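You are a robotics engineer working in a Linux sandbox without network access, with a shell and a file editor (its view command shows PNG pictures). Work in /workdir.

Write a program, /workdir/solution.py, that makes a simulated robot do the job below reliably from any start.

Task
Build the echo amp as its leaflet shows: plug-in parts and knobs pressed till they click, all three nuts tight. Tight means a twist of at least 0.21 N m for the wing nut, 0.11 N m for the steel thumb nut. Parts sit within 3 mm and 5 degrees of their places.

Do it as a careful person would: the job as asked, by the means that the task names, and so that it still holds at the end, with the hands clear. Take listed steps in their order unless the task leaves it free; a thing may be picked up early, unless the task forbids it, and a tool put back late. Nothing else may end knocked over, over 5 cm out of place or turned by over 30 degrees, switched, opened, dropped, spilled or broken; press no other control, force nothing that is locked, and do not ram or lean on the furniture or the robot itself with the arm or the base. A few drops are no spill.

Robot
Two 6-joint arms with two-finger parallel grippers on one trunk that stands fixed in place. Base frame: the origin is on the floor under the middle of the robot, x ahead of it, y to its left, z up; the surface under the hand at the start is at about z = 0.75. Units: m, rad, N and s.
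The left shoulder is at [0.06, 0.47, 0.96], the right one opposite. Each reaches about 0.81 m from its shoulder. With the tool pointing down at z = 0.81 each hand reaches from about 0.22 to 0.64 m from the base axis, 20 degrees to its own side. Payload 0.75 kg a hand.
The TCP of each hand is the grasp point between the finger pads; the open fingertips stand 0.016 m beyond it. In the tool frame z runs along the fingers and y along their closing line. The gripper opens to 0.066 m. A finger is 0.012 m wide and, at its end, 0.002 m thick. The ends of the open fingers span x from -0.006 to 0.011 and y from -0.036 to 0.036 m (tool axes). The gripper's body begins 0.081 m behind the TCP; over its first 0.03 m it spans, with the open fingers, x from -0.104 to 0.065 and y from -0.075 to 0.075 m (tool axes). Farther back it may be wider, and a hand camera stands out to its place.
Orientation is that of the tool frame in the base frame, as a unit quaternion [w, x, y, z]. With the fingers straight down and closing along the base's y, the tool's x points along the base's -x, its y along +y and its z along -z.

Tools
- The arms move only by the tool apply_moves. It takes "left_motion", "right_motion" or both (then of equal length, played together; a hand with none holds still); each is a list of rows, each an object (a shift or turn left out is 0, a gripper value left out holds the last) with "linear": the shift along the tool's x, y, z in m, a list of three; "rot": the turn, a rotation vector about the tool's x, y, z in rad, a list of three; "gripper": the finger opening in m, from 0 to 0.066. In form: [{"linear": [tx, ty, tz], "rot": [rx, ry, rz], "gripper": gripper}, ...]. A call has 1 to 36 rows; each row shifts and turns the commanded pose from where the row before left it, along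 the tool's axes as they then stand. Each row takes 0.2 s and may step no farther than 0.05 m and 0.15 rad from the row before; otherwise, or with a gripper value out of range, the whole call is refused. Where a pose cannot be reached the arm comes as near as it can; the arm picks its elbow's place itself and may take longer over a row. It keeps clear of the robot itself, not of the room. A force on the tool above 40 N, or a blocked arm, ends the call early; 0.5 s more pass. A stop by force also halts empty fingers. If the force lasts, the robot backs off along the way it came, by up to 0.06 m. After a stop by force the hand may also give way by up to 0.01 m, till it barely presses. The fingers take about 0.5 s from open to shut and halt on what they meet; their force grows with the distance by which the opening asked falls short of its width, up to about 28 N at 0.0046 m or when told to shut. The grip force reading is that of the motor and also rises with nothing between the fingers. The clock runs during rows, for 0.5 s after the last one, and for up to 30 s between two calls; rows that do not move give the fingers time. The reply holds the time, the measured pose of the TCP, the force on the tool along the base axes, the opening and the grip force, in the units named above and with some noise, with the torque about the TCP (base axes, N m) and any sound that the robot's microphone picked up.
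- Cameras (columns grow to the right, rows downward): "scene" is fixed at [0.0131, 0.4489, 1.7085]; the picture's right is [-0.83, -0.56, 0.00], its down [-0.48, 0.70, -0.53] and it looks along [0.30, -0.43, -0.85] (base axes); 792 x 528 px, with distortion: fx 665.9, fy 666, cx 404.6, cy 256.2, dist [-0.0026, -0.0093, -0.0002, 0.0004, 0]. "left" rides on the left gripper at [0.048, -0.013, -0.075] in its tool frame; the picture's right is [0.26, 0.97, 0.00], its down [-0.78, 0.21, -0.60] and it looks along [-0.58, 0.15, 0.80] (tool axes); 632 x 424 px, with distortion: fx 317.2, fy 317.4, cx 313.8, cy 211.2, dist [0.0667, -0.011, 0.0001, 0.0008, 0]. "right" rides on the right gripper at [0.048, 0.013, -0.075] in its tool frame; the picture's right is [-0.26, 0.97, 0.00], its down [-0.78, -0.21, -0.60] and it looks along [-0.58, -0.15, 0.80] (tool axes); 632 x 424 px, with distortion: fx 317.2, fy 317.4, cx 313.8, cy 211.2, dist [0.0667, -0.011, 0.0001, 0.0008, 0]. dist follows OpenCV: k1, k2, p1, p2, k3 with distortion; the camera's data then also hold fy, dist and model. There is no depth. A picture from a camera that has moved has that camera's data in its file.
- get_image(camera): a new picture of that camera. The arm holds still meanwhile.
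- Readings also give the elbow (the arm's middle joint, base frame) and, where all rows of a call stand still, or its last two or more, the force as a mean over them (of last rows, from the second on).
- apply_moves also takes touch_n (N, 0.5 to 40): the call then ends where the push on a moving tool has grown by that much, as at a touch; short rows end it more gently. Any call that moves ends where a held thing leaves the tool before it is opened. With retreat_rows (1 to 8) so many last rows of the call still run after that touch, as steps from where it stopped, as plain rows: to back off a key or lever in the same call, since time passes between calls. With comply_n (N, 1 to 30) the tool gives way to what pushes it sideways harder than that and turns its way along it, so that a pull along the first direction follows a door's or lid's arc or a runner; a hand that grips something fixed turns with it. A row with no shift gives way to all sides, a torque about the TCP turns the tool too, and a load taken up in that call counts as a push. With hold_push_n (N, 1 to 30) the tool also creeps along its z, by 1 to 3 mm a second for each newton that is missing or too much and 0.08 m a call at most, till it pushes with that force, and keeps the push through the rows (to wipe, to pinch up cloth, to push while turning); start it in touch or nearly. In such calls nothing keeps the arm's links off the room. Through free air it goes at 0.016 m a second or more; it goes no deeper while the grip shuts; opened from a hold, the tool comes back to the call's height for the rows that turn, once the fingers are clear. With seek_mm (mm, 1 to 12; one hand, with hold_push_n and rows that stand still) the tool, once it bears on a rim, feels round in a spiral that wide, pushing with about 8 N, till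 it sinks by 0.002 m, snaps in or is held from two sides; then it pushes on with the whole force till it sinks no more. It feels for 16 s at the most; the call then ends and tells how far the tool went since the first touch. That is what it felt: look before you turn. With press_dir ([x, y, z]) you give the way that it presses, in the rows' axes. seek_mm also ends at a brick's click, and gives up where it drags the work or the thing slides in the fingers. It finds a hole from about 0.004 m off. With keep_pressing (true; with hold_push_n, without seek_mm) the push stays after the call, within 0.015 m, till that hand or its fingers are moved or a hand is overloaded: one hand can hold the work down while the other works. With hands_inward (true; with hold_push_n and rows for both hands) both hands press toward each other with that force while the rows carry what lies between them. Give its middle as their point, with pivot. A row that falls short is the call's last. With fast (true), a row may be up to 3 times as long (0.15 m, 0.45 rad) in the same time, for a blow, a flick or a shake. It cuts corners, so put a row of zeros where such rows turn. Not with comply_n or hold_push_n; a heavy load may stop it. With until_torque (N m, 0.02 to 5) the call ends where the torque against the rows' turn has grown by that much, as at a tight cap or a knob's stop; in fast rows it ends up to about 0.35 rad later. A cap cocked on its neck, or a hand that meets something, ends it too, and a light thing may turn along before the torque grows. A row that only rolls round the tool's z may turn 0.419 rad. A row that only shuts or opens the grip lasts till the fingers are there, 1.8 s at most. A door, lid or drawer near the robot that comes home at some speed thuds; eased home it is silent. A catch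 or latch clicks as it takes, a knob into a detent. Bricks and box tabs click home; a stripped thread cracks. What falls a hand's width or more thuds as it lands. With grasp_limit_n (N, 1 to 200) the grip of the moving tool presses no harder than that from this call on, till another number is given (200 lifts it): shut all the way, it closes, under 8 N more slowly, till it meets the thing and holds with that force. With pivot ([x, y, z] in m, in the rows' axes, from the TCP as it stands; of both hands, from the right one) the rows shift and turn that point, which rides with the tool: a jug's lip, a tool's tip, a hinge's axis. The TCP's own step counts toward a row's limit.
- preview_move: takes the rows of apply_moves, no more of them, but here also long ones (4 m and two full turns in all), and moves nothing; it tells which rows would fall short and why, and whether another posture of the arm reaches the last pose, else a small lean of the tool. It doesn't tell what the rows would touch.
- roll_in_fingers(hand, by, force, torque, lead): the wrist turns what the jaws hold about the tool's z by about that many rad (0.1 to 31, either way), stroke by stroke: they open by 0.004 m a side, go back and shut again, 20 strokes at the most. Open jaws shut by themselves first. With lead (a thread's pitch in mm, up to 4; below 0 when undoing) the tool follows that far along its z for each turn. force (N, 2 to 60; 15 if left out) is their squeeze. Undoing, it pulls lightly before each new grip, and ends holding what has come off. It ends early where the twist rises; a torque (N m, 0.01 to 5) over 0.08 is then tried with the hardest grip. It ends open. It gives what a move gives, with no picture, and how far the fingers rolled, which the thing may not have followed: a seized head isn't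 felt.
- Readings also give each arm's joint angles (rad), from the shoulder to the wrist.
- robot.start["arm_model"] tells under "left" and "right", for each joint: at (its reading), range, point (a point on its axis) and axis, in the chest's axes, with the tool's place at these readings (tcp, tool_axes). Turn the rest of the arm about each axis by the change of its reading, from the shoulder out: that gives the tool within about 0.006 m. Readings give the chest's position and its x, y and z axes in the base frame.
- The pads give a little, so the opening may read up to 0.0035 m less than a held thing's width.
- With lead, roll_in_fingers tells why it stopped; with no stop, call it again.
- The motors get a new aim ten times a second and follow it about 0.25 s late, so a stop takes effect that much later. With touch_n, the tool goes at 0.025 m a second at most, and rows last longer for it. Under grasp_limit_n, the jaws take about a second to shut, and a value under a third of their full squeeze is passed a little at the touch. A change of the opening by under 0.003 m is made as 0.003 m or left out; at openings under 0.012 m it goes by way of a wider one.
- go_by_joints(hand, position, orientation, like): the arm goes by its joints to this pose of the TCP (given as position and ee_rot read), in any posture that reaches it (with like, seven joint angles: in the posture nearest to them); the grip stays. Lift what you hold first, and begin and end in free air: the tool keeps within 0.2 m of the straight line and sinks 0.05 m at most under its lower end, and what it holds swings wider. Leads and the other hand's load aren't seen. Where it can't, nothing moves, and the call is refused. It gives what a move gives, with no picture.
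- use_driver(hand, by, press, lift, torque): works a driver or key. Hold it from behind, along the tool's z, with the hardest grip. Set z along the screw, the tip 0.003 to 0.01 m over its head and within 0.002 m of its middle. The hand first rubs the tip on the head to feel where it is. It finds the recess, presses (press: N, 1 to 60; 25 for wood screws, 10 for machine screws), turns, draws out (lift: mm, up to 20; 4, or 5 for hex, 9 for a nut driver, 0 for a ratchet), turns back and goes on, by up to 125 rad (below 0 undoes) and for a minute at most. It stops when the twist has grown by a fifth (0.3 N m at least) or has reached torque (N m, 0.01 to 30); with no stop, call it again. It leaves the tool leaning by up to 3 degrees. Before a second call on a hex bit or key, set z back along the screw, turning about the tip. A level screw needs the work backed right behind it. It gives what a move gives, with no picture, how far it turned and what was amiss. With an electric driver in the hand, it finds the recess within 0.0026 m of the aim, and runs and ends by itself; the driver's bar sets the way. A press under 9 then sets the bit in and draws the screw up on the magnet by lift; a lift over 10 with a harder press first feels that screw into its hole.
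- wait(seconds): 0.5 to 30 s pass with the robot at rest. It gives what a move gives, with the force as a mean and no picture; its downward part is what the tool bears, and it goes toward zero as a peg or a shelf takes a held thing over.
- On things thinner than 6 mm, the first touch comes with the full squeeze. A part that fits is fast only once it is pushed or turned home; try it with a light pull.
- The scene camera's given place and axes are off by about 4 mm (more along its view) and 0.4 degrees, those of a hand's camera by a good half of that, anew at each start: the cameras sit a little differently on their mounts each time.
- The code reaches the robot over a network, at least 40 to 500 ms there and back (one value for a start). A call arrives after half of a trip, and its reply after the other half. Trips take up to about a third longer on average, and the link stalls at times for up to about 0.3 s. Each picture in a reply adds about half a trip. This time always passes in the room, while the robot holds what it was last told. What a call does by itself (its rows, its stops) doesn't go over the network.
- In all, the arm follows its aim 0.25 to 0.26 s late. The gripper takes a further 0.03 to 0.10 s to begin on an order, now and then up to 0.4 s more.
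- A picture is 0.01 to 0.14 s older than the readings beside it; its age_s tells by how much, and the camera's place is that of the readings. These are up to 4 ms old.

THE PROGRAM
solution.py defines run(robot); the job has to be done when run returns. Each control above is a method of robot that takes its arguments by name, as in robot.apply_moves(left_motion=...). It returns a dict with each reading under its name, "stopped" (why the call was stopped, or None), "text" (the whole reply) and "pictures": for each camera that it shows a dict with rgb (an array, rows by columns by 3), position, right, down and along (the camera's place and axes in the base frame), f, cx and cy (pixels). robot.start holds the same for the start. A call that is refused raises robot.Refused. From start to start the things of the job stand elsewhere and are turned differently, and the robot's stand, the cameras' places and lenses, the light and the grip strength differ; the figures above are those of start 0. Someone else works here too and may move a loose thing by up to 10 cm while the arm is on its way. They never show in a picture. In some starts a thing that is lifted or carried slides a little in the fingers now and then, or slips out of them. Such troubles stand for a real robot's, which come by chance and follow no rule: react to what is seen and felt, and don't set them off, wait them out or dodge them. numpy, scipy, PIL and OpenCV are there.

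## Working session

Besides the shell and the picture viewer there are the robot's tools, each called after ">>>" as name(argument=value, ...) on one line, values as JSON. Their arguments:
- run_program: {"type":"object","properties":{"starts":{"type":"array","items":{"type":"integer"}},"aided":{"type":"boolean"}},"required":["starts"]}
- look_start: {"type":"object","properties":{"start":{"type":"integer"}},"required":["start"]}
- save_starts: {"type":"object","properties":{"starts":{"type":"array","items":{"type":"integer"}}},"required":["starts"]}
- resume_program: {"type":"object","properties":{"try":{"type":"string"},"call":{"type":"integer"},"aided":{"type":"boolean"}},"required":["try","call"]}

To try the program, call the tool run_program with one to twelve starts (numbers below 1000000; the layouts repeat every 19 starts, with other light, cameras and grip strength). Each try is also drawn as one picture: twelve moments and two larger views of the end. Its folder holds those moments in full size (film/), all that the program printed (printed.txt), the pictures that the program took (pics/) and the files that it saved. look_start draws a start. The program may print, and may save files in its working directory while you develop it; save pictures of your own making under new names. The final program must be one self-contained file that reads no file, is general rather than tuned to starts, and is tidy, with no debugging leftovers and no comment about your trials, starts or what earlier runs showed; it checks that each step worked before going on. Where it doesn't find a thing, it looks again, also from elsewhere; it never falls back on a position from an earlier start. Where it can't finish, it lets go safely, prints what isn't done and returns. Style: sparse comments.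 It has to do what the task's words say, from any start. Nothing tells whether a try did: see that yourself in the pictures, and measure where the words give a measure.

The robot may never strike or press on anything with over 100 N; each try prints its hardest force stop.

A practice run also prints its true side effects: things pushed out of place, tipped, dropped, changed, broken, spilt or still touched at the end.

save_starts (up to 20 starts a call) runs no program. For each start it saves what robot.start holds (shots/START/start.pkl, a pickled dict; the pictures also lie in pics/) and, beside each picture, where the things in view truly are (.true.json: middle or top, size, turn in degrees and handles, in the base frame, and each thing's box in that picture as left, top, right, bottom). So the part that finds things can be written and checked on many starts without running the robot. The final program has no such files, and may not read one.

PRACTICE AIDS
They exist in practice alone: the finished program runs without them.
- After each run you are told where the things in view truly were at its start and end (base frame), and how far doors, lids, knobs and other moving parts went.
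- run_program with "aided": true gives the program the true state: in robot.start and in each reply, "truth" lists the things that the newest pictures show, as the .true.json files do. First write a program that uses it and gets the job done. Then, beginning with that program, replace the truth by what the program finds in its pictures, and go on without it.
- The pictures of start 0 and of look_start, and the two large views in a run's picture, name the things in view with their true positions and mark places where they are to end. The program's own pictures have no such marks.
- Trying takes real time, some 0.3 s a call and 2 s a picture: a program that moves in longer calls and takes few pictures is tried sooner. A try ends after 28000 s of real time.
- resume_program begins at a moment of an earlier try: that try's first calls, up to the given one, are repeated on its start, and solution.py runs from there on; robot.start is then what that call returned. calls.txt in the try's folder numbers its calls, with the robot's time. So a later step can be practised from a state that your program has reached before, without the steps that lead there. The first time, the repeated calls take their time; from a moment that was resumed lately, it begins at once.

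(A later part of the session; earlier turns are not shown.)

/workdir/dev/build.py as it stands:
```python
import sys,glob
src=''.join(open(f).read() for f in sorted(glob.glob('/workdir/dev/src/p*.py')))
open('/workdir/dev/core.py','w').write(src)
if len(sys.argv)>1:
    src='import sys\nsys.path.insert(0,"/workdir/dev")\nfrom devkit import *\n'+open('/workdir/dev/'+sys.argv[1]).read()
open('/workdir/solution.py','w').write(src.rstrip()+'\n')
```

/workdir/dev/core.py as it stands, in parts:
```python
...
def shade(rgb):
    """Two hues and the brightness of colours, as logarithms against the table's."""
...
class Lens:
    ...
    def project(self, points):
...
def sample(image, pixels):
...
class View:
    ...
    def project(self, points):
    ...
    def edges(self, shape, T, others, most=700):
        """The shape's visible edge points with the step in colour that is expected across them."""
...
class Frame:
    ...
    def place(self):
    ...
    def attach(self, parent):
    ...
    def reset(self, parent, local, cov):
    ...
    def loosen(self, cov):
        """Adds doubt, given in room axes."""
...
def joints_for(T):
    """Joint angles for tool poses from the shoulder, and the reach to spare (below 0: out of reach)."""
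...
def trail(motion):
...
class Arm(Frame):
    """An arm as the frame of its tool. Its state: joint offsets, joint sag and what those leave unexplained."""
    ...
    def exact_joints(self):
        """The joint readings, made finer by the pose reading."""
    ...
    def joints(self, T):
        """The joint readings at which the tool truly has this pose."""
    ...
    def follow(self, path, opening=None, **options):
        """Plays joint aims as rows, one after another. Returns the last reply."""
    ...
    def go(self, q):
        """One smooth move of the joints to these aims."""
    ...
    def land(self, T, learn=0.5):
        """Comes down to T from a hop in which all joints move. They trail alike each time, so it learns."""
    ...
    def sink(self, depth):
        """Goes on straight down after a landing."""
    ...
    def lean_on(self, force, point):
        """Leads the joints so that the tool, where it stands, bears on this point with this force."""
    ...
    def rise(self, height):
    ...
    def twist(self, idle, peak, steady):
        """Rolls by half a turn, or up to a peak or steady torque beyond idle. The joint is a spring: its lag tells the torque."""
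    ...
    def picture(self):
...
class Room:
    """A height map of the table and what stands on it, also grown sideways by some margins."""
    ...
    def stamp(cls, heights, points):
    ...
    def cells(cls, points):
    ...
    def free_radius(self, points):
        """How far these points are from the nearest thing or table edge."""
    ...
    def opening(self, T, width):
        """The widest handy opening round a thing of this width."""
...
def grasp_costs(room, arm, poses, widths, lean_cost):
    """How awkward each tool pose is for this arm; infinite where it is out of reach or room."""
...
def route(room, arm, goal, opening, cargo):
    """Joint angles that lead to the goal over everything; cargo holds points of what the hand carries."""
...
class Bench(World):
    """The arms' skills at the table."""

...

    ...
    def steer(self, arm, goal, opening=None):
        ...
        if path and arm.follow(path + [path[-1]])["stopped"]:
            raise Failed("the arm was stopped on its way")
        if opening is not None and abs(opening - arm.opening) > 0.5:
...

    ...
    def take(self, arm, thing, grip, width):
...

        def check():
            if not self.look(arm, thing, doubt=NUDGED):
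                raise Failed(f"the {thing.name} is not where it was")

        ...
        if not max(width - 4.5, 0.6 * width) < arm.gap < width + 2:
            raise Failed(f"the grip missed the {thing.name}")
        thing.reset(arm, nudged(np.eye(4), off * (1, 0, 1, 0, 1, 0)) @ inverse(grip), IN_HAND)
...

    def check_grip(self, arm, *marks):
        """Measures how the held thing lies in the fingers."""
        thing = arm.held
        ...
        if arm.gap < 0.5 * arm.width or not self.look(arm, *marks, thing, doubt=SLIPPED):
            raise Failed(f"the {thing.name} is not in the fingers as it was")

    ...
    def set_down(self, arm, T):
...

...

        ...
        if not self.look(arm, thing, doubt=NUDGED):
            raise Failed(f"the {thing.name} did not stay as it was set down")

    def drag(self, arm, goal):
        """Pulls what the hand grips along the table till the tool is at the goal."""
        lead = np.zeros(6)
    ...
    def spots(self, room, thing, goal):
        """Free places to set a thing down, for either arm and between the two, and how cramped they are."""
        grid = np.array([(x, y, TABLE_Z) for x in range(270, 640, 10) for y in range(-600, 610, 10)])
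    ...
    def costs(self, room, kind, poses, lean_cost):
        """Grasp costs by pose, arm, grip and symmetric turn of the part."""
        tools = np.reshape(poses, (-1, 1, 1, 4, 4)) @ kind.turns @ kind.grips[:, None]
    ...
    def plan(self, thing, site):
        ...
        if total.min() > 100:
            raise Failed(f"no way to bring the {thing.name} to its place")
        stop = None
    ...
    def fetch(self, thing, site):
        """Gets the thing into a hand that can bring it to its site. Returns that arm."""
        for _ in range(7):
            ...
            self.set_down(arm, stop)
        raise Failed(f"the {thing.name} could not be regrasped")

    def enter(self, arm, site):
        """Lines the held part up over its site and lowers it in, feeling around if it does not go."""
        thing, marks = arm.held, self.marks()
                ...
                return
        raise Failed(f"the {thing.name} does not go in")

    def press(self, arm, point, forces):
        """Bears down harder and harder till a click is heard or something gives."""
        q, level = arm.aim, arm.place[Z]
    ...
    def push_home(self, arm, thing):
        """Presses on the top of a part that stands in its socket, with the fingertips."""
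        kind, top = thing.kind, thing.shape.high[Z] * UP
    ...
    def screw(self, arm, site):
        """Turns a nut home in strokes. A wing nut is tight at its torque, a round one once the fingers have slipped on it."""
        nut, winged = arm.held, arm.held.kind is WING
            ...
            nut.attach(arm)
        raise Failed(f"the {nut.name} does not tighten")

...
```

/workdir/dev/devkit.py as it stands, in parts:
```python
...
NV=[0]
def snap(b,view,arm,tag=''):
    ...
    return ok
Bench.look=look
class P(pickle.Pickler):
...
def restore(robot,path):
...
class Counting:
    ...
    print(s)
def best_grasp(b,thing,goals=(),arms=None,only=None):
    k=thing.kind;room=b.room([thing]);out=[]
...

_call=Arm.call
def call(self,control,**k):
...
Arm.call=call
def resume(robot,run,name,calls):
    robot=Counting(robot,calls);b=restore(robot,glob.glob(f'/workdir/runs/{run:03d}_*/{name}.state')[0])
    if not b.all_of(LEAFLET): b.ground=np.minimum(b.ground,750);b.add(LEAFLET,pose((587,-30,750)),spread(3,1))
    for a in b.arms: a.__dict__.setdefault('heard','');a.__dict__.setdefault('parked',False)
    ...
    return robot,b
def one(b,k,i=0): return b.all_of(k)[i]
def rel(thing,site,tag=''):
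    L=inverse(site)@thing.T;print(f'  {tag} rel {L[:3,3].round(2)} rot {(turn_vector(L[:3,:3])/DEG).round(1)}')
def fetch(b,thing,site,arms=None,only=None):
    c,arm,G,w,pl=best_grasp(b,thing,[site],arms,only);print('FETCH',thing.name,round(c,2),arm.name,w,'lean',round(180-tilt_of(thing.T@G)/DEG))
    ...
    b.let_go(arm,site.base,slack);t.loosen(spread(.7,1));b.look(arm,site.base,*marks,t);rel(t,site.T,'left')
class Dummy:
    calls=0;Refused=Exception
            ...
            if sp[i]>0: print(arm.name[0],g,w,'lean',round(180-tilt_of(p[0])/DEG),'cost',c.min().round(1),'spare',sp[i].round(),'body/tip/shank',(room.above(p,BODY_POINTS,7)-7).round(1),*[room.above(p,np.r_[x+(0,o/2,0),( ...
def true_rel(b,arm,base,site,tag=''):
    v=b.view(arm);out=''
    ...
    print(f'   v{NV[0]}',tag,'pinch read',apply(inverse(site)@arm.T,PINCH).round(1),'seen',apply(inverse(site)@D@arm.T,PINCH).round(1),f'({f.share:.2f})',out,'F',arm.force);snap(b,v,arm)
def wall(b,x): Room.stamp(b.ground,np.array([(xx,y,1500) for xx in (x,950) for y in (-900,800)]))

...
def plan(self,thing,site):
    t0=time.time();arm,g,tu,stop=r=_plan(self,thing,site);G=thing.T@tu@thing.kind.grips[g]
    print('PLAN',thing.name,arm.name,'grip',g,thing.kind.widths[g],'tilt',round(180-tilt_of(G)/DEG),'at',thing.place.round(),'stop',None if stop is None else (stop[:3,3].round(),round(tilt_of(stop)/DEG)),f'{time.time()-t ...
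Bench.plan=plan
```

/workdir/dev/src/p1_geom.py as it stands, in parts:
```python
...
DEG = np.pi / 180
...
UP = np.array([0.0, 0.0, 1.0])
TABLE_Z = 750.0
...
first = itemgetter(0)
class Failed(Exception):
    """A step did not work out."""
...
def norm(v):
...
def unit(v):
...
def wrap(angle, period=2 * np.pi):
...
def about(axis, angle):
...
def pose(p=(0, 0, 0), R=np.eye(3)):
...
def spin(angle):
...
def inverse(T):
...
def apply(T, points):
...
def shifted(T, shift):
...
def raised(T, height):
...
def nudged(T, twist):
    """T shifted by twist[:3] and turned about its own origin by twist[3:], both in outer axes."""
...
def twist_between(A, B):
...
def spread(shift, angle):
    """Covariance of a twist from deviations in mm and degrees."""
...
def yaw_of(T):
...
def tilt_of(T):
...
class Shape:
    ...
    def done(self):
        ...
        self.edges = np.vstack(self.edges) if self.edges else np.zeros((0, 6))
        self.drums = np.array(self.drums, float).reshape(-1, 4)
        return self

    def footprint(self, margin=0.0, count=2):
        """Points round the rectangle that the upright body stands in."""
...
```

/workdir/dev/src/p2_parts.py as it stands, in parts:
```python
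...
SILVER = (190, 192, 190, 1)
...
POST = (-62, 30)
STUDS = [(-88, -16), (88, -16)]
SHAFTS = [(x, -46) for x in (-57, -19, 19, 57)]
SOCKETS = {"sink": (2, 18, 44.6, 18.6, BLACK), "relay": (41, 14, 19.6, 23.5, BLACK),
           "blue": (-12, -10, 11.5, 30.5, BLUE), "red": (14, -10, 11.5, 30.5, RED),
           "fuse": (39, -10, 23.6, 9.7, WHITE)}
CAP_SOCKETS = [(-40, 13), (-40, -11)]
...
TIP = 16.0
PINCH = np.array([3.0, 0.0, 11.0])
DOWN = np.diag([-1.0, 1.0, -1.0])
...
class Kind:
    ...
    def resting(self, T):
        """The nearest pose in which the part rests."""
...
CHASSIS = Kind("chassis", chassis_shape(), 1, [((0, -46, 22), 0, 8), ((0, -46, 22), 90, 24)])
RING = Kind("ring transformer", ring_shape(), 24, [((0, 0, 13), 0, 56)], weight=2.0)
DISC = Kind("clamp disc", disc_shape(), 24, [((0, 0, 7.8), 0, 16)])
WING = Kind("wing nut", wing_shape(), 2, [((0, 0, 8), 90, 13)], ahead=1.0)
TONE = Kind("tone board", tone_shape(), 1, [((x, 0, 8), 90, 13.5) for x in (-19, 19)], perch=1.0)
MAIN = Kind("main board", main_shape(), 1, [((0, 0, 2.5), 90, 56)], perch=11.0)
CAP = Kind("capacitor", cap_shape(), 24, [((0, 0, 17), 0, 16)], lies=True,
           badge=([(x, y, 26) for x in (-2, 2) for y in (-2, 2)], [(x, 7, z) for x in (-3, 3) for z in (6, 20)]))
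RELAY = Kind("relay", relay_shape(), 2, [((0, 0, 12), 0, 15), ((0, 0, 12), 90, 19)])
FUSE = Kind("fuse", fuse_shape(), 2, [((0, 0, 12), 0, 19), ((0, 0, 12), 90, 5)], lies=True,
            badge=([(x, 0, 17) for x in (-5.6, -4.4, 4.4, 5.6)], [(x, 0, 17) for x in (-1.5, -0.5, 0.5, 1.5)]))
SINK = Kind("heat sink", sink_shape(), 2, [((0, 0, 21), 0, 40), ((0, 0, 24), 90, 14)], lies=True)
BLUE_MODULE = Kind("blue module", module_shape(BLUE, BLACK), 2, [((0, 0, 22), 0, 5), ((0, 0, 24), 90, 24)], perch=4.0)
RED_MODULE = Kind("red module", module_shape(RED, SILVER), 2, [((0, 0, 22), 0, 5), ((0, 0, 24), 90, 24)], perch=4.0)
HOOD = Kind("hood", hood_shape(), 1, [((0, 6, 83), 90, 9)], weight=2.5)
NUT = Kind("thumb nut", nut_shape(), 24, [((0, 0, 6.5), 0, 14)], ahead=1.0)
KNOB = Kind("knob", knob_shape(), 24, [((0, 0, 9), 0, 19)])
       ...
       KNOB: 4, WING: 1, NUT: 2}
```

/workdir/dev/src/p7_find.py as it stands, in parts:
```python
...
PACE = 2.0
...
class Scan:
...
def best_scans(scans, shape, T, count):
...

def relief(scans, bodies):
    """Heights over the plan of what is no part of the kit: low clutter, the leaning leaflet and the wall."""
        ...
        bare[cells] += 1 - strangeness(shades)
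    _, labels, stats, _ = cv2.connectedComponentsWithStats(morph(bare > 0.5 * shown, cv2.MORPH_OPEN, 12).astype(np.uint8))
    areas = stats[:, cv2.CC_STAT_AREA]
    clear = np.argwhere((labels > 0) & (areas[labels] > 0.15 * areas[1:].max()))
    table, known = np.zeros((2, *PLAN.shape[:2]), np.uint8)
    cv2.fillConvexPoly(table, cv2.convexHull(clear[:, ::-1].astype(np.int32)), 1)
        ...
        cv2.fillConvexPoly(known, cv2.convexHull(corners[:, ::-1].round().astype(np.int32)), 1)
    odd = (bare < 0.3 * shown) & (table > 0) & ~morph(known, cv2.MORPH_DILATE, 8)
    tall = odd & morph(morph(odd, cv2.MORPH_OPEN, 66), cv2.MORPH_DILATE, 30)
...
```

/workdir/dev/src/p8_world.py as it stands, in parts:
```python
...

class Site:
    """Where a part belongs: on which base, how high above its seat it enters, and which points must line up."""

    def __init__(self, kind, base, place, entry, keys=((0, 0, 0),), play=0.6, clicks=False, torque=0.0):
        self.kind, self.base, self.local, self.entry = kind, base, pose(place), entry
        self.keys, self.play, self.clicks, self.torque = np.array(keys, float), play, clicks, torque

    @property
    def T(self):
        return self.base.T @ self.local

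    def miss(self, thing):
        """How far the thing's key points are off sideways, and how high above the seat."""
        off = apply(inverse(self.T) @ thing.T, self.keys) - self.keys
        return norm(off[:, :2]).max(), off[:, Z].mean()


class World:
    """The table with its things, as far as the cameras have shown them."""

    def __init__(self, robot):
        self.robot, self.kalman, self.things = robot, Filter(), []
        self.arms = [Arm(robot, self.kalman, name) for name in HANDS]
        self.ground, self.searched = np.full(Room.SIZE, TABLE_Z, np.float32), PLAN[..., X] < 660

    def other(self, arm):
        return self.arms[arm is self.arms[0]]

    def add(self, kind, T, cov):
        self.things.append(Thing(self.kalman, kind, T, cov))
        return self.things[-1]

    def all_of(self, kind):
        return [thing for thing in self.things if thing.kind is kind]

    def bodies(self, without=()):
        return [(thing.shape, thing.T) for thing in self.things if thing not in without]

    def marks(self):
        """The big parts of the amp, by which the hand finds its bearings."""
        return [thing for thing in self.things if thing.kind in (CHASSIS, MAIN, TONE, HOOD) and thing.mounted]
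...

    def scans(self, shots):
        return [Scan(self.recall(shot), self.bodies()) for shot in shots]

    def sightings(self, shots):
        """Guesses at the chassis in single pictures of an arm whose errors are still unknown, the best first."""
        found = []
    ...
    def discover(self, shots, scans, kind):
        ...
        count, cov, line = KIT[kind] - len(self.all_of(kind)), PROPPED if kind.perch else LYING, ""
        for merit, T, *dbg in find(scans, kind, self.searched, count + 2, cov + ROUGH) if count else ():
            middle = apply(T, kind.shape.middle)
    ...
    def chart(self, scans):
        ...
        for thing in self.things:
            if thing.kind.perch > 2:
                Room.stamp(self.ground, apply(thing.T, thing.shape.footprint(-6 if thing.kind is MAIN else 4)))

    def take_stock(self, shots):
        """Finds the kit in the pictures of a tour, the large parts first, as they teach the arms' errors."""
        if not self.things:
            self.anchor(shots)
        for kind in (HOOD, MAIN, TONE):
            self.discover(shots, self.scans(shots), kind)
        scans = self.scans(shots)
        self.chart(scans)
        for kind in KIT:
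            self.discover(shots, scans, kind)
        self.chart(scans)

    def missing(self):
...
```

View /tmp/a.png

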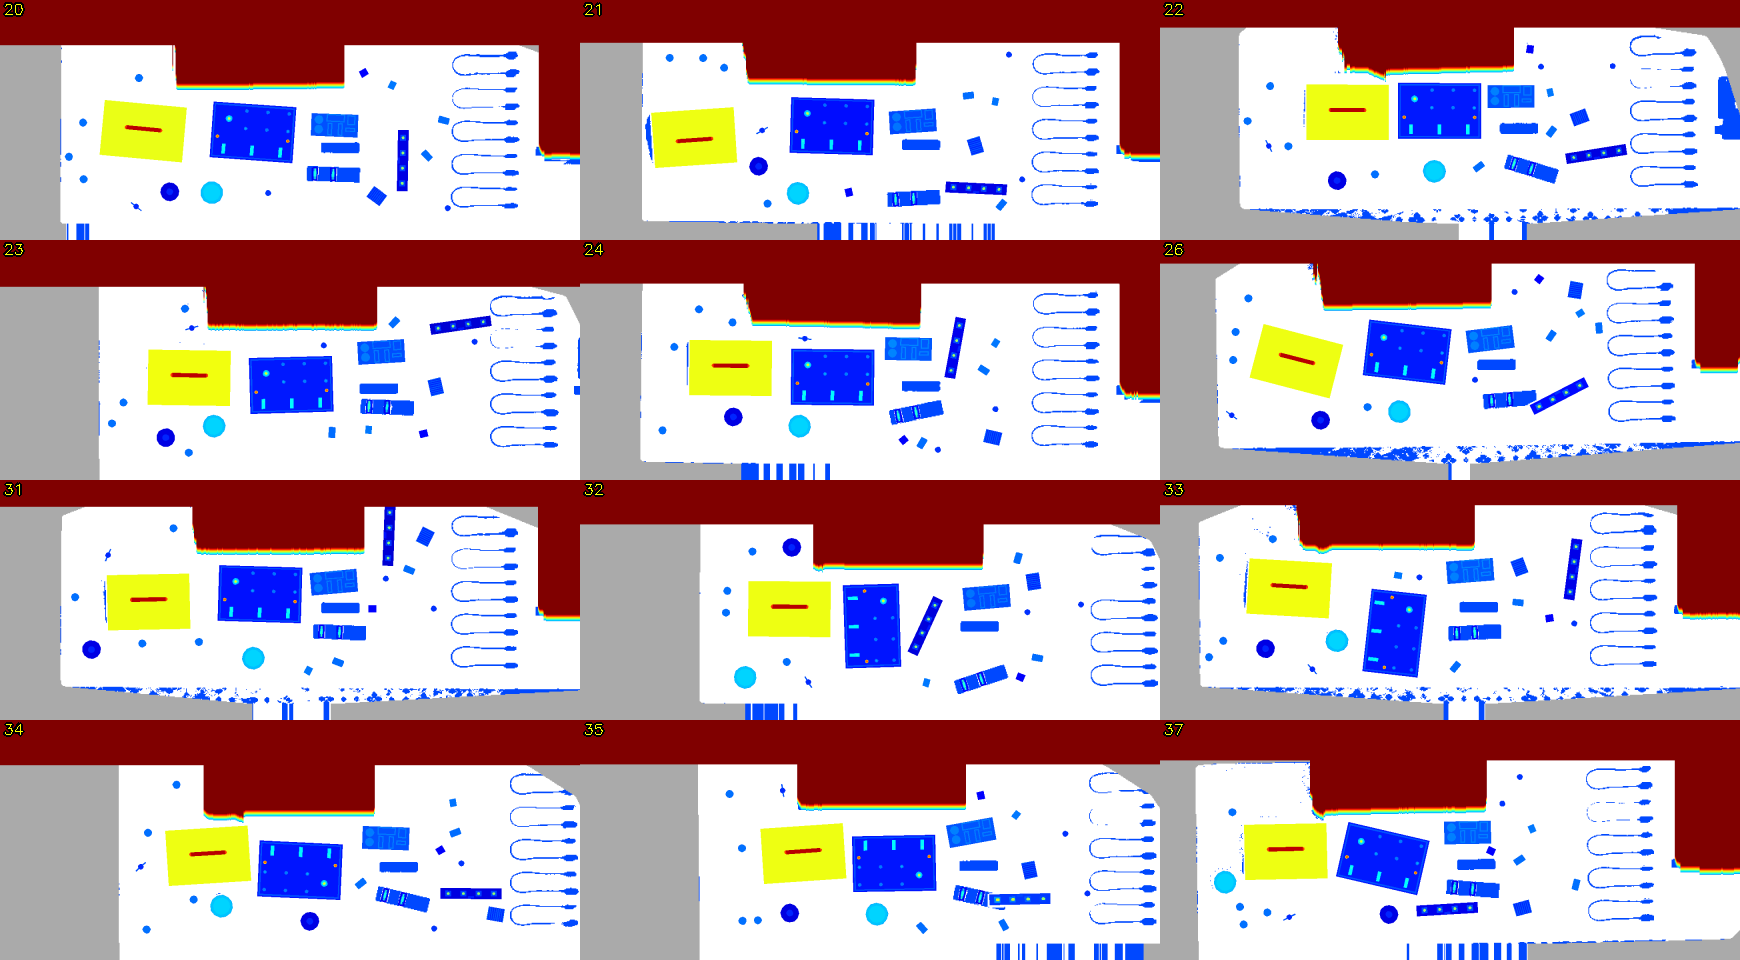

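```bash
cd /workdir/dev; python3 - <<'E'
s=open('src/p7_find.py').read()
a=s.index("    _, labels, stats, _ = cv2.connected");b=s.index("    table, known")
s=s[:a]+"""    areas = patch_areas(morph(bare > 0.5 * shown, cv2.MORPH_OPEN, 26))
    clear = np.argwhere(areas > 0.15 * areas.max())
"""+s[b:]
s=s.replace("odd = (bare < 0.3 * shown) & (table > 0) & ~morph(known, cv2.MORPH_DILATE, 8)","odd = patch_areas((bare < 0.3 * shown) & (table > 0) & ~morph(known, cv2.MORPH_DILATE, 8)) > 50")
s=s.replace("def relief(",'''def patch_areas(cells):
    """For each marked cell, the area of the patch that it belongs to."""
    _, labels, stats, _ = cv2.connectedComponentsWithStats(cells.astype(np.uint8))
    return cells * stats[labels, cv2.CC_STAT_AREA] * PACE ** 2


def relief(''')
open('src/p7_find.py','w').write(s)

s=open('src/p8_world.py').read()
a=s.index('class Site:');b=s.index('class World:')
s=s[:a]+'''class Site:
    """Where a part belongs: on which other site, how high above its seat it enters, and which points must line up."""

    def __init__(self, kind, under, place, entry=0.0, keys=((0, 0, 0),), play=0.6, clicks=False, torque=0.0):
        self.kind, self.under, self.local, self.entry = kind, under, pose(place), entry
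        self.keys, self.play, self.clicks, self.torque = np.array(keys, float), play, clicks, torque
        self.part, self.done = None, False

    @property
    def base(self):
        return self.under.part

    @property
    def T(self):
        return (self.base or self.under).T @ self.local

    def miss(self, thing):
        """How far the thing's key points are off sideways, and how high above the seat."""
        off = apply(inverse(self.T) @ thing.T, self.keys) - self.keys
        return norm(off[:, :2]).max(), off[:, Z].mean()


def leaflet(chassis):
    """The sites in the order of the leaflet's steps."""
    def socket(kind, x, y, *_, **options):
        return Site(kind, main, (x, y, 1.6), 4.7, clicks=True, **options)

    root = Site(CHASSIS, None, (0, 0, 0))
    root.part = chassis
    tone = Site(TONE, root, (0, -46, 30), 4.5, [(-71, 6, 0), (71, 6, 0)], 0.7)
    main = Site(MAIN, root, (34, 30, 17.1), 4.5, [(-53, -22, 0), (53, -22, 0)], 0.7)
    return [Site(RING, root, (*POST, 7), 46), Site(DISC, root, (*POST, 33), 20),
            Site(WING, root, (*POST, 41.7), 11.3, torque=0.21), tone, main,
            socket(FUSE, *SOCKETS["fuse"]), socket(RELAY, *SOCKETS["relay"]), *(socket(CAP, *at) for at in CAP_SOCKETS),
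            socket(SINK, *SOCKETS["sink"], keys=[(-20, 0, 0), (20, 0, 0)]),
            socket(BLUE_MODULE, *SOCKETS["blue"]), socket(RED_MODULE, *SOCKETS["red"]),
            Site(HOOD, root, (0, 0, 7), 15.4, [(*at, 0) for at in STUDS], 0.9),
            *(Site(NUT, root, (*at, 61), 11, torque=0.11) for at in STUDS),
            *(Site(KNOB, tone, (x, 0, 33), 12, clicks=True) for x, _ in SHAFTS)]


'''+s[b:]
s=s.replace('''        if not self.things:
            self.anchor(shots)
''','''        if not self.things:
            self.anchor(shots)
        else:
            self.review(shots)
''')
s=s.replace('''    def take_stock(self''','''    def review(self, shots):
        """Forgets the loose things that are no longer where they were."""
        for thing in self.marks():
            self.study(shots, thing)
        scans = self.scans(shots, self.loose())
        for thing in self.loose():
            seen = [self.measure(self.recall(shots[k]), shots[k][0], thing, SET_DOWN, 0.65)
                    for k in best_scans(scans, thing.shape, thing.T, 4)]
            if seen and np.mean(seen) < 0.5:
                print("   gone", thing.name, seen)
                self.things.remove(thing)

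    def take_stock(self''')
s=s.replace('''    def scans(self, shots):
        return [Scan(self.recall(shot), self.bodies()) for shot in shots]
''','''    def scans(self, shots, without=()):
        return [Scan(self.recall(shot), self.bodies(without)) for shot in shots]
''')
s=s.replace('''    def bodies(self''','''    def loose(self):
        return [thing for thing in self.things if not thing.mounted and not thing.parent]

    def bodies(self''')
s=s.replace('''        for kind in (HOOD, MAIN, TONE):
            self.discover(shots, self.scans(shots), kind)
        scans = self.scans(shots)
        self.chart(scans)
        for kind in KIT:
            self.discover(shots, scans, kind)
        self.chart(scans)
''','''        for kind in self.missing():
            if kind.shape.radius > 50:
                self.discover(shots, self.scans(shots), kind)
        scans = self.scans(shots)
        self.chart(scans)
        for kind in self.missing():
            self.discover(shots, scans, kind)
        self.chart(scans)
''')
s=s.replace("self.searched, count + 2, cov + ROUGH) if count else ():","self.searched, count + 2, cov + ROUGH):")
s=s.replace("            if thing.kind.perch > 2:\n","            if thing in self.loose() and thing.kind.perch > 2 and thing.place[Z] > TABLE_Z + 2:\n")
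open('src/p8_world.py','w').write(s)
E
cat > src/p9_bench.py <<'E'
# ---------------------------------------------------------------- handling things

YAWS = spin(np.arange(24) * np.pi / 12)
# Tool poses, from a point, that show the point at a slant between the open fingers.
PEEKS = np.array([pose(R=DOWN @ about(Y, lean * DEG)) @ pose((back, 0, -height))
                  for lean in LEANS for back, height in ((55, 50), (70, 85))])


class Bench(World):
    """The arms' skills at the table."""

    def travel(self, arm, goal, opening=None):
        if not self.other(arm).parked:
            self.park(self.other(arm))
        arm.parked = False
        self.steer(arm, goal, opening)

    def park(self, arm):
        side = np.sign(arm.shoulder[Y])
        self.steer(arm, pose((330, side * 480, 980), about(Z, -side * 0.3) @ DOWN))
        arm.parked = True

    def steer(self, arm, goal, opening=None):
        cargo = apply(arm.held.local, arm.held.shape.points) if arm.held else np.zeros((0, 3))
        path = route(self.room(), arm, goal, max(arm.gap, opening or 0), cargo)
        motions = np.diff([arm.exact_joints()] + path, axis=0)
        path = [q + trail(motion) for q, motion in zip(path, motions) if np.abs(motion).max() > 0.004]
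        if path and arm.follow(path + [path[-1]])["stopped"]:
            raise Failed("the arm was stopped on its way")
        if opening is not None and abs(opening - arm.opening) > 0.5:
            arm.grip(opening)
        arm.lead = np.zeros(6)

    def settle(self, arm, goal, sideways, upward):
        for _ in range(5):
            arm.land(goal)
            miss = apply(arm.T, PINCH) - apply(goal, PINCH)
            if norm(miss[:2]) < sideways and abs(miss[Z]) < upward:
                break

    def find_top(self, thing):
        """Looks at an end of a lying part to learn which end is its top."""
        tools = shifted(YAWS[:, None] @ PEEKS, thing.middle).reshape(-1, 4, 4)
        room, costs, votes = self.room([thing]), [], []
        for arm in self.arms:
            ways = (tools @ arm.camera.local)[:, :3, 3] - thing.middle
            sight = thing.middle + np.linspace(0.15, 1, 30)[:, None, None] * ways
            hidden = (sight[..., Z] < room.maps[4][room.cells(sight)]).any(0)
            costs.append(grasp_costs(self.room(), arm, raised(tools, -10), 52, 0.1) + 9 * hidden + norm(ways) / 40
                         + 8 * (1 - np.abs(unit(ways) @ thing.T[:3, Z])))
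        costs = np.array(costs)
        for _ in range(4):
            a, k = np.unravel_index(costs.argmin(), costs.shape)
            costs[a, norm(tools[:, :3, 3] - tools[k, :3, 3]) < 35] += 3
            arm = self.arms[a]
            self.travel(arm, tools[k], 66)
            if (arm.camera.place - thing.middle) @ thing.T[:3, Z] < 0:
                thing.local, votes = half_turned(thing.local, thing.shape), [-vote for vote in votes]
            view = self.view(arm)
            if not self.measure(view, arm, thing, NUDGED):
                raise Failed(f"the {thing.name} is not where it was")
            marked, plain = (shade(sample(view.image, view.project(apply(thing.fit.T, points))[None])[0].mean(0))
                             for points in thing.kind.badge)
            silver = shade(SILVER) - shade(thing.shape.colour)
            votes.append((marked - plain) @ silver / (silver @ silver) - 0.24)
            self.note(view, arm, f"top {thing.name} {np.round(votes, 2)} {thing.fit.share:.2f}")
            if abs(sum(votes)) > 0.12:
                break
        if sum(votes) < 0:
            thing.local = half_turned(thing.local, thing.shape)
        thing.top_known = True

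    def take(self, arm, thing, grip, width):
        start = thing.middle

        def goal():
            return thing.T @ grip

        def check():
            if not self.look(arm, thing, doubt=NUDGED) or norm(thing.middle - start) > 12:
                raise Failed(f"the {thing.name} is not where it was")

        self.travel(arm, raised(goal(), 42), self.room([thing]).opening(goal(), width))
        check()
        arm.land(raised(goal(), 14))
        check()
        self.settle(arm, goal(), 1.0, 0.8)
        off = twist_between(np.eye(4), inverse(arm.T) @ goal())
        arm.grip(0)
        if not max(width - 4.5, 0.6 * width) < arm.gap < width + 2:
            raise Failed(f"the grip missed the {thing.name}")
        thing.reset(arm, nudged(np.eye(4), off * (1, 0, 1, 0, 1, 0)) @ inverse(grip), IN_HAND)
        arm.held, arm.load, arm.width = thing, thing.kind.weight, width

    def check_grip(self, arm, *marks):
        """Measures how the held thing lies in the fingers."""
        thing = arm.held
        thing.loosen(SLIDE)
        if arm.gap < 0.5 * arm.width or not self.look(arm, *marks, thing, doubt=SLIPPED):
            raise Failed(f"the {thing.name} is not in the fingers as it was")

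    def let_go(self, arm, parent):
        thing, arm.held, arm.load = arm.held, None, 0.0
        thing.attach(parent)
        arm.grip(self.room([thing]).opening(arm.T, arm.width))
        arm.rise(35)

    def set_down(self, arm, T):
        thing = arm.held

        def goal(height):
            return raised(T @ inverse(thing.local), height)

        self.travel(arm, goal(25))
        self.check_grip(arm)
        arm.land(goal(4))
        arm.sink(thing.place[Z] - T[Z, 3] + 1)
        self.let_go(arm, None)
        thing.reset(None, T, SET_DOWN)
        if not self.look(arm, thing, doubt=NUDGED):
            raise Failed(f"the {thing.name} did not stay as it was set down")

    def drag(self, arm, goal):
        """Pulls what the hand grips along the table till the tool is at the goal."""
        lead = np.zeros(6)
        for _ in range(10):
            way = twist_between(arm.T, goal)
            if norm(way[:2]) < 5:
                break
            q = arm.joints(nudged(arm.T, way * min(1, 20 / norm(way[:2]))))
            arm.go(q + lead)
            lead = np.clip(lead + 0.6 * (q - arm.exact_joints()), -0.1, 0.1)
        arm.go(arm.exact_joints())

    def haul(self, chassis, goal):
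        """Slides the chassis over the table."""
        costs = self.costs(self.room([chassis]), CHASSIS, [chassis.T, goal], 0.3).sum(0)[..., 0] + CHASSIS.widths / 10
        a, g = np.unravel_index(costs.argmin(), costs.shape)
        if np.isinf(costs.min()):
            raise Failed("the chassis is out of reach")
        arm = self.arms[a]
        self.take(arm, chassis, CHASSIS.grips[g], CHASSIS.widths[g])
        for _ in range(8):
            chassis.loosen(SLIDE + NUDGED / 4)
            way = twist_between(chassis.T, goal) if self.look(arm, chassis, doubt=NUDGED) else np.zeros(6)
            print("   haul", arm.name, way[:3].round(), (way[3:] / DEG).round(1), round(arm.gap, 1))
            if norm(way[:2]) < 7:
                break
            self.drag(arm, nudged(chassis.T, way * min(1, 45 / norm(way[:2]))) @ inverse(chassis.local))
        self.let_go(arm, None)
        chassis.reset(None, CHASSIS.resting(chassis.T), spread((3, 3, 1), (0.1, 0.1, 2)))
        if not self.look(arm, chassis, doubt=NUDGED):
            raise Failed("the chassis is not where it was left")

    def spots(self, room, thing, goal):
        """Free places to set a thing down, for either arm and between the two, and how cramped they are."""
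        grid = np.array([(x, y, TABLE_Z) for x in range(290, 640, 10) for y in range(-520, 530, 10)])
        free = room.free_radius(grid) - thing.shape.radius
        far = np.array([norm(grid[:, :2] - arm.shoulder[:2]) for arm in self.arms])
        detour = norm(grid - thing.place) + norm(grid - goal)
        merits = [np.minimum(free, 90) - 0.5 * np.maximum(np.abs(d - 420) - 50, 0) - 0.05 * detour for d in far]
        merits += [np.minimum(free, 40) - 0.5 * np.maximum(far[k], 650) - np.maximum(far[1 - k], 560) for k in (0, 1)]
        merits += [np.minimum(free, 55) - np.maximum(far.max(0), 570)]
        chosen, left = [], free > 12
        for merit in merits + merits:
            if left.any():
                chosen.append(np.where(left, merit, -np.inf).argmax())
                left &= norm(grid - grid[chosen[-1]]) > 25
        return grid[chosen], np.maximum(50 - free[chosen], 0) / 20

    def costs(self, room, kind, poses, lean_cost):
        """Grasp costs by pose, arm, grip and symmetric turn of the part."""
        tools = np.reshape(poses, (-1, 1, 1, 4, 4)) @ kind.turns @ kind.grips[:, None]
        return np.stack([grasp_costs(room, arm, tools, kind.widths[:, None], lean_cost) for arm in self.arms], 1)

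    def plan(self, thing, site):
        """The arm and grip to take a thing with, and where to set it down first. With no site, it is only put aside."""
        kind, room = thing.kind, self.room([thing])
        here = self.costs(room, kind, thing.T, 0.3)[0]
        direct = np.full(here.shape[:2], np.inf)
        if site:
            direct = self.costs(room, kind, site.T, 1e3 if site.torque else 1.0)[0].min(-1)
        onward = direct
        if (here.min(-1) + direct).min() > REGRASP:
            spots, cramped = self.spots(room, thing, site.T[:3, 3] if site else thing.place)
            poses = shifted(kind.poses, spots[:, None]).reshape(-1, 4, 4)
            there = self.costs(room, kind, poses, 0.3) + np.repeat(cramped / 2, len(kind.poses))[:, None, None, None]
            detour = np.repeat(norm(spots - thing.place) / 400, len(kind.poses))
            for _ in range(4):
                beyond = (there.min(-1) + onward).min((1, 2)) if site else detour
                through = there + REGRASP + beyond[:, None, None, None]
                onward = np.minimum(direct, through.min((0, 3), initial=np.inf))
        total = here + onward[..., None]
        a, g, turn_index = np.unravel_index(total.argmin(), total.shape)
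        if total.min() > 100:
            raise Failed(f"no way to bring the {thing.name} to its place")
        stop = None
        if direct[a, g] > onward[a, g]:
            k, other_turn = np.unravel_index(through[:, a, g].argmin(), through[:, a, g].shape)
            stop = poses[k] @ kind.turns[other_turn]
        self.total = total.min()
        return self.arms[a], g, kind.turns[turn_index], stop

    def lift(self, thing, site):
        """Picks a thing up and, if it needs another grip, sets it down. Returns the arm that still holds it."""
        if not thing.top_known and tilt_of(thing.T) > 1:
            self.find_top(thing)
        arm, g, turned, stop = self.plan(thing, site)
        thing.local = thing.local @ turned
        self.take(arm, thing, thing.kind.grips[g], thing.kind.widths[g])
        arm.rise(20)
        self.check_grip(arm)
        if stop is None:
            return arm
        self.set_down(arm, stop)
        return None

    def fetch(self, thing, site):
        """Gets the thing into a hand that can bring it to its site. Returns that arm."""
        for _ in range(7):
            arm = self.lift(thing, site)
            if arm:
                return arm
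        raise Failed(f"the {thing.name} could not be regrasped")

    def enter(self, arm, site):
        """Lines the held part up over its site and lowers it in, feeling around if it does not go."""
        thing, marks = arm.held, self.marks()
        tools = site.T @ site.kind.turns @ inverse(thing.local)
        awkward = grasp_costs(self.room(), arm, tools, arm.width, 1.0)
        roll = joints_for(shifted(tools, -arm.shoulder))[0][:, 5]
        site.local = site.local @ site.kind.turns[(np.minimum(awkward, 50) + 0.1 * np.abs(roll + 1.5 * (site.torque > 0))).argmin()]

        def goal(height, side=(0, 0)):
            return shifted(site.T @ inverse(thing.local), (*side, site.entry + height))

        self.travel(arm, goal(60 if thing.kind is HOOD else 25))
        self.check_grip(arm, *marks)
        for attempt in range(9):
            side = 0.45 * np.sqrt(max(attempt - 1, 0)) * about(Z, 2.4 * attempt)[:2, X]
            for landing in range(5):
                arm.land(goal(3, side))
                if not landing:
                    self.check_grip(arm, *marks)
                off = apply(thing.T, site.keys) - apply(goal(3, side) @ thing.local, site.keys)
                if norm(off[:, :2]).max() < site.play * (1 + landing / 5):
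                    break
            before = site.miss(thing)
            arm.sink(site.miss(thing)[1] - site.entry + 4.5)
            print("   enter", attempt, landing, np.round(before, 2), np.round(site.miss(thing), 2))
            if site.miss(thing)[1] < site.entry - 2.2:
                return
        raise Failed(f"the {thing.name} does not go in")

    def press(self, arm, point, forces):
        """Bears down harder and harder till a click is heard or something gives."""
        q, level = arm.aim, arm.place[Z]
        for force in forces:
            if "snap" in arm.heard or arm.place[Z] < level - 2.5:
                break
            stopped = arm.go(q + arm.lean_on(-force * UP, point))["stopped"]
            print("   press", force, arm.force, round(arm.place[Z] - level, 1), arm.heard)
            if stopped:
                return
        arm.go(q)

    def insert(self, thing, site):
        """Brings a part to its site. A nut is left in the fingers, on the start of its thread."""
        arm = self.fetch(thing, site)
        arm.heard = ""
        self.enter(arm, site)
        site.part, thing.mounted = thing, True
        if site.torque:
            arm.sink(site.miss(thing)[1] - 4)
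            return
        arm.sink(site.miss(thing)[1] + 0.5)
        if site.clicks:
            self.press(arm, thing.place, (7, 10, 13, 16))
        else:
            arm.go(arm.aim + arm.lean_on(-3 * UP, thing.place))
        print("   seat", np.round(site.miss(thing), 2))
        self.let_go(arm, site.base)
        thing.reset(site.base, site.local @ spin(yaw_of(inverse(site.T) @ thing.T)), SEATED)
        seen = self.look(arm, *self.marks(), thing, doubt=SLIPPED)
        sideways, height = site.miss(thing)
        print("   left", seen, np.round(site.miss(thing), 2))
        site.done = "snap" in arm.heard if site.clicks else seen and sideways < 2.5 and height < 2

    def push_home(self, site):
        """Presses on the top of a part that stands in its socket, with the fingertips."""
        thing, kind = site.part, site.kind
        top = thing.shape.high[Z] * UP
        grips = (kind.turns[:, None] @ kind.grips[kind.widths == kind.widths.max()]).reshape(-1, 4, 4)
        grips = shifted(grips, top - (grips @ (PINCH[X], 0, TIP, 1))[:, :3])
        room, tools = self.room([thing]), thing.T @ grips
        costs = np.array([grasp_costs(room, arm, tools, -3, 2.0) + 0.01 * norm((tools - arm.T)[:, :3, Y]) + arm.parked
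                          for arm in self.arms])
        a, g = np.unravel_index(costs.argmin(), costs.shape)
        arm, grip = self.arms[a], grips[g]
        self.travel(arm, raised(thing.T @ grip, 25), 0 if kind.widths.max() < 22 else 12)
        self.look(arm, *self.marks(), thing)
        self.settle(arm, raised(thing.T @ grip, 4), 1.2, 2)
        arm.heard = ""
        arm.sink(4.5)
        self.press(arm, apply(thing.T, top), (10, 14, 18, 21, 24, 27))
        arm.rise(30)
        site.done = "snap" in arm.heard

    def screw(self, site):
        """Turns a nut home in strokes. A wing nut is tight at its torque, a round one once the fingers have slipped on it."""
        nut, winged = site.part, site.kind is WING
        arm = nut.parent
        height, free, firm = 5.0, [], 0
        for stroke in range(28):
            start, idle = arm.aim, np.mean(free) if free else 0.1
            torques = arm.twist(idle, 1.45 * site.torque if winged else np.inf, np.inf if winged else 0.055)
            free += list(torques + idle) if stroke in (1, 2, 3) else []
            firm += stroke > 3 and (torques[-1] > 1.45 * site.torque if winged else torques[-3:].mean() > 0.055)
            seated = site.local @ pose((0, 0, max(height - 0.45, 0)), about(Z, yaw_of(inverse(site.T) @ nut.T)))
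            nut.reset(site.base, seated, spread((0.5, 0.5, 0.6), (0.3, 0.3, 15 if winged else 1)))
            arm.held = None
            arm.grip(42 if winged else 26)
            self.look(arm, *self.marks(), nut)
            arm.go(start)
            self.look(arm, *self.marks(), nut)
            height = site.miss(nut)[1]
            print("   stroke", stroke, np.round(site.miss(nut), 1), round(idle, 3), (torques * 100).round(), firm)
            if firm >= (2 if winged else 3) and height < 1.2:
                arm.rise(35)
                site.done = True
                return
            heading = yaw_of(arm.T) + (wrap(yaw_of(nut.T) - yaw_of(arm.T), np.pi) if winged else 0)
            R = about(Z, heading + np.pi) @ DOWN
            goal = pose(nut.place + (TIP + (4.5 if winged else 3.8) - height) * UP - 2.5 * R[:, X], R)
            self.settle(arm, goal, 1.0, 0.7)
            arm.grip(0)
            nut.attach(arm)
        raise Failed(f"the {nut.name} does not tighten")


E
cat > src/pA_job.py <<'E'
# ---------------------------------------------------------------- the job

# Where a hand goes to survey its side of the table: x, y, z, yaw and lean in degrees.
TOUR = ([(320, 120, 1090, 0, 8)] + [(270, y, 960, 0, 0) for y in (20, 190, 360, 520)]
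        + [(400, y, 950, 0, 12) for y in (450, 250, 70)]
        + [(480, y, 970, 90, 18) for y in (130, 250, 370)] + [(480, y, 970, -90, 18) for y in (400, 280, 160)])


class Job(Bench):
    def __init__(self, robot):
        super().__init__(robot)
        self.sites, self.tours = [], 0

    def survey(self):
        """Tours the table with both hand cameras, each time along another way, till the whole kit is found."""
        for _ in range(3):
            shots, offset = [], about(Z, 2.4 * self.tours) @ (30, 0, -15) * (self.tours > 0)
            self.tours += 1
            for arm in self.arms:
                side = np.sign(arm.shoulder[Y])
                for x, y, z, yaw, lean in TOUR:
                    R = about(Y, -lean * DEG) @ about(Z, side * (yaw + offset[Y] / 2) * DEG) @ DOWN
                    self.travel(arm, pose((x, side * y, z) + offset, R), 66)
                    shots.append((arm, arm.reply, arm.picture()))
            self.keep(shots)
            try:
                self.take_stock(shots)
            finally:
                for arm in self.arms:
                    arm.call("wait", seconds=0.5)
            if not self.missing():
                return
        raise Failed("not found: " + ", ".join(kind.name for kind in self.missing()))

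    def berth(self, chassis):
        """The shift of the chassis that brings its sites best into reach, and the loose things in its way."""
        shifts = np.array([(x, y, 0) for x in range(-220, 50, 10) for y in range(-150, 160, 10)], float)
        way = np.linspace(0, 1, 13)[:, None, None, None] * shifts[:, None]
        small = [thing for thing in self.loose() if thing.kind.perch < 2 and thing.kind is not HOOD]
        free = self.room(small + [chassis]).free_radius(apply(chassis.T, chassis.shape.footprint(0, 24)) + way).min(2)
        cost = np.where((free[2:] >= np.clip(free[0] - 1, 2, 10)).all(0) | ~shifts.any(1), 0, np.inf)
        cost += norm(shifts) / 80 + np.maximum(16 - free[-1], 0) / 8 + 0.7 * shifts.any(1)
        hinders = []
        for thing in small:
            points = apply(inverse(chassis.T), apply(thing.T, thing.shape.points[::4]) - way)
            gap = (np.abs(points[..., :2]) - chassis.shape.high[:2]).max(-1).min(2)
            hinders.append((gap < np.minimum(gap[0] - 1, 12)).any(0) | (gap[-1] < (30 if thing.kind in (NUT, KNOB) else 14)))
            cost += (3 if thing.kind is TONE else 1) * hinders[-1]
        for site in self.sites:
            options = []
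            for arm in self.arms:
                far = norm((site.T[:3, 3] + shifts - arm.shoulder)[:, :2]) + 20 * (site.kind is HOOD)
                handed = min(norm((thing.place - arm.shoulder)[:2]) for thing in self.all_of(site.kind)) > 700
                options.append((np.maximum(far - 550, 0) / 30) ** 2 + 50 * (site.torque > 0) * (far > 580)
                               + handed * (1.5 + site.kind.shape.radius / 25))
            cost += np.min(options, 0)
        best = cost.argmin()
        print("   berth", shifts[best], round(cost[best], 1), "stay", round(cost[~shifts.any(1)][0], 1),
              [thing.name for thing, hinder in zip(small, hinders) if hinder[best]])
        return shifts[best], [thing for thing, hinder in zip(small, hinders) if hinder[best]]

    def make_room(self):
        """Clears the way and slides the chassis to where both hands reach it."""
        chassis = self.all_of(CHASSIS)[0]
        for _ in range(3):
            shift, hindrances = self.berth(chassis)
            ground, lane = self.ground.copy(), raised(chassis.T, 0.5)
            Room.stamp(self.ground, np.vstack([apply(T, chassis.shape.footprint(20)) for T in (lane, shifted(lane, shift))]))
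            try:
                for thing in hindrances:
                    self.lift(thing, None)
            finally:
                self.ground = ground
            if not shift.any():
                return
            self.haul(chassis, shifted(chassis.T, shift))

    def fill(self, site):
        if not site.part:
            spare = [thing for thing in self.loose() if thing.kind is site.kind]
            places = [other.T[Y, 3] for other in self.sites if other.kind is site.kind and not other.part]
            self.insert(sorted(spare, key=lambda thing: thing.place[Y])[sorted(places).index(site.T[Y, 3])], site)
        if site.torque:
            self.screw(site)
        elif site.clicks and not site.done:
            self.push_home(site)
        if not site.done:
            raise Failed(f"the {site.kind.name} is not home")

    def recover(self):
        """Frees the hands and finds out anew where the things are."""
        for arm in self.arms:
            thing = arm.held
            if thing and not thing.mounted:
                self.things.remove(thing)
                arm.held, arm.load = None, 0.0
            if not arm.parked:
                arm.grip(min(arm.gap + 10, 66))
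                arm.rise(45)
        self.survey()

    def insist(self, step, *arguments):
        for _ in range(4):
            try:
                return step(*arguments)
            except Failed as trouble:
                print(f"Trouble: {trouble}.")
                self.recover()
        raise Failed("it keeps going wrong")

    def build(self):
        for arm in self.arms:
            self.measure_fingers(arm, self.robot.start["pictures"][arm.name])
        self.survey()
        self.sites = leaflet(self.all_of(CHASSIS)[0])
        self.insist(self.make_room)
        for site in self.sites:
            self.insist(self.fill, site)
        for arm in self.arms:
            self.park(arm)


E
python3 - <<'E'
s=open('src/p1_geom.py').read()
s=s.replace("""        self.drums = np.array(self.drums, float).reshape(-1, 4)
""","""        self.points = self.edges[::len(self.edges) // 150 + 1, :3]
        self.drums = np.array(self.drums, float).reshape(-1, 4)
""")
open('src/p1_geom.py','w').write(s)
s=open('devkit.py').read()
a=s.index('def best_grasp');b=s.index('_call=Arm.call')
s=s[:a]+s[b:]
a=s.index('def resume(');b=s.index('def one(')
s=s[:a]+'''def resume(robot,run,name,calls):
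    robot=Counting(robot,calls);b=restore(robot,glob.glob(f'/workdir/runs/{run:03d}_*/{name}.state')[0]);return robot,b
'''+s[b:]
a=s.index('def fetch(');b=s.index('class Dummy')
s=s[:a]+s[b:]
a=s.index('def true_rel');b=s.index('def wall')
s=s[:a]+s[b:]
s=s.replace("f'{time.time()-t0:.1f}s')","f'cost {self.total:.1f} {time.time()-t0:.1f}s')").replace("Bench.look=look","World.look=look\ndef note(self,view,arm,txt): print(f'  v{NV[0]} {arm.name[0]}',txt);snap(self,view,arm)\nWorld.note=note")
s+='''
def keep(self,shots):
    pack=lambda p: dict(p,rgb=cv2.imencode('.png',p['rgb'])[1])
    start=dict(self.robot.start);start['pictures']={k:pack(p) for k,p in start['pictures'].items()}
    log=[dict(hand=a.name,reply={k:v for k,v in r.items() if k not in('pictures','text')},pic=pack(p),truth=[]) for a,r,p in shots]
    pickle.dump((start,log),open(f'tour{self.tours}.pkl','wb'))
Job.keep=keep
'''
open('devkit.py','w').write(s)
E
python3 build.py; (python3 t18.py 20 21 22 23 24 26 > /tmp/o1 2>&1 &  python3 t18.py 31 32 33 34 35 37 > /tmp/o2 2>&1; wait); cat /tmp/o1 /tmp/o2 | grep -v '^|'
```

```text
   20  20 66
   21  20 58
   22  20 75
   23  capac[-5.  0. -0.]38/-0 20 73
   24  20 61
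   26  20 64
   31  20 70
   32  20 81
   33  20 72
   34  20 73
   35  20 71
   37  knob[-242.   -9.    0.]0/0 19 64
```

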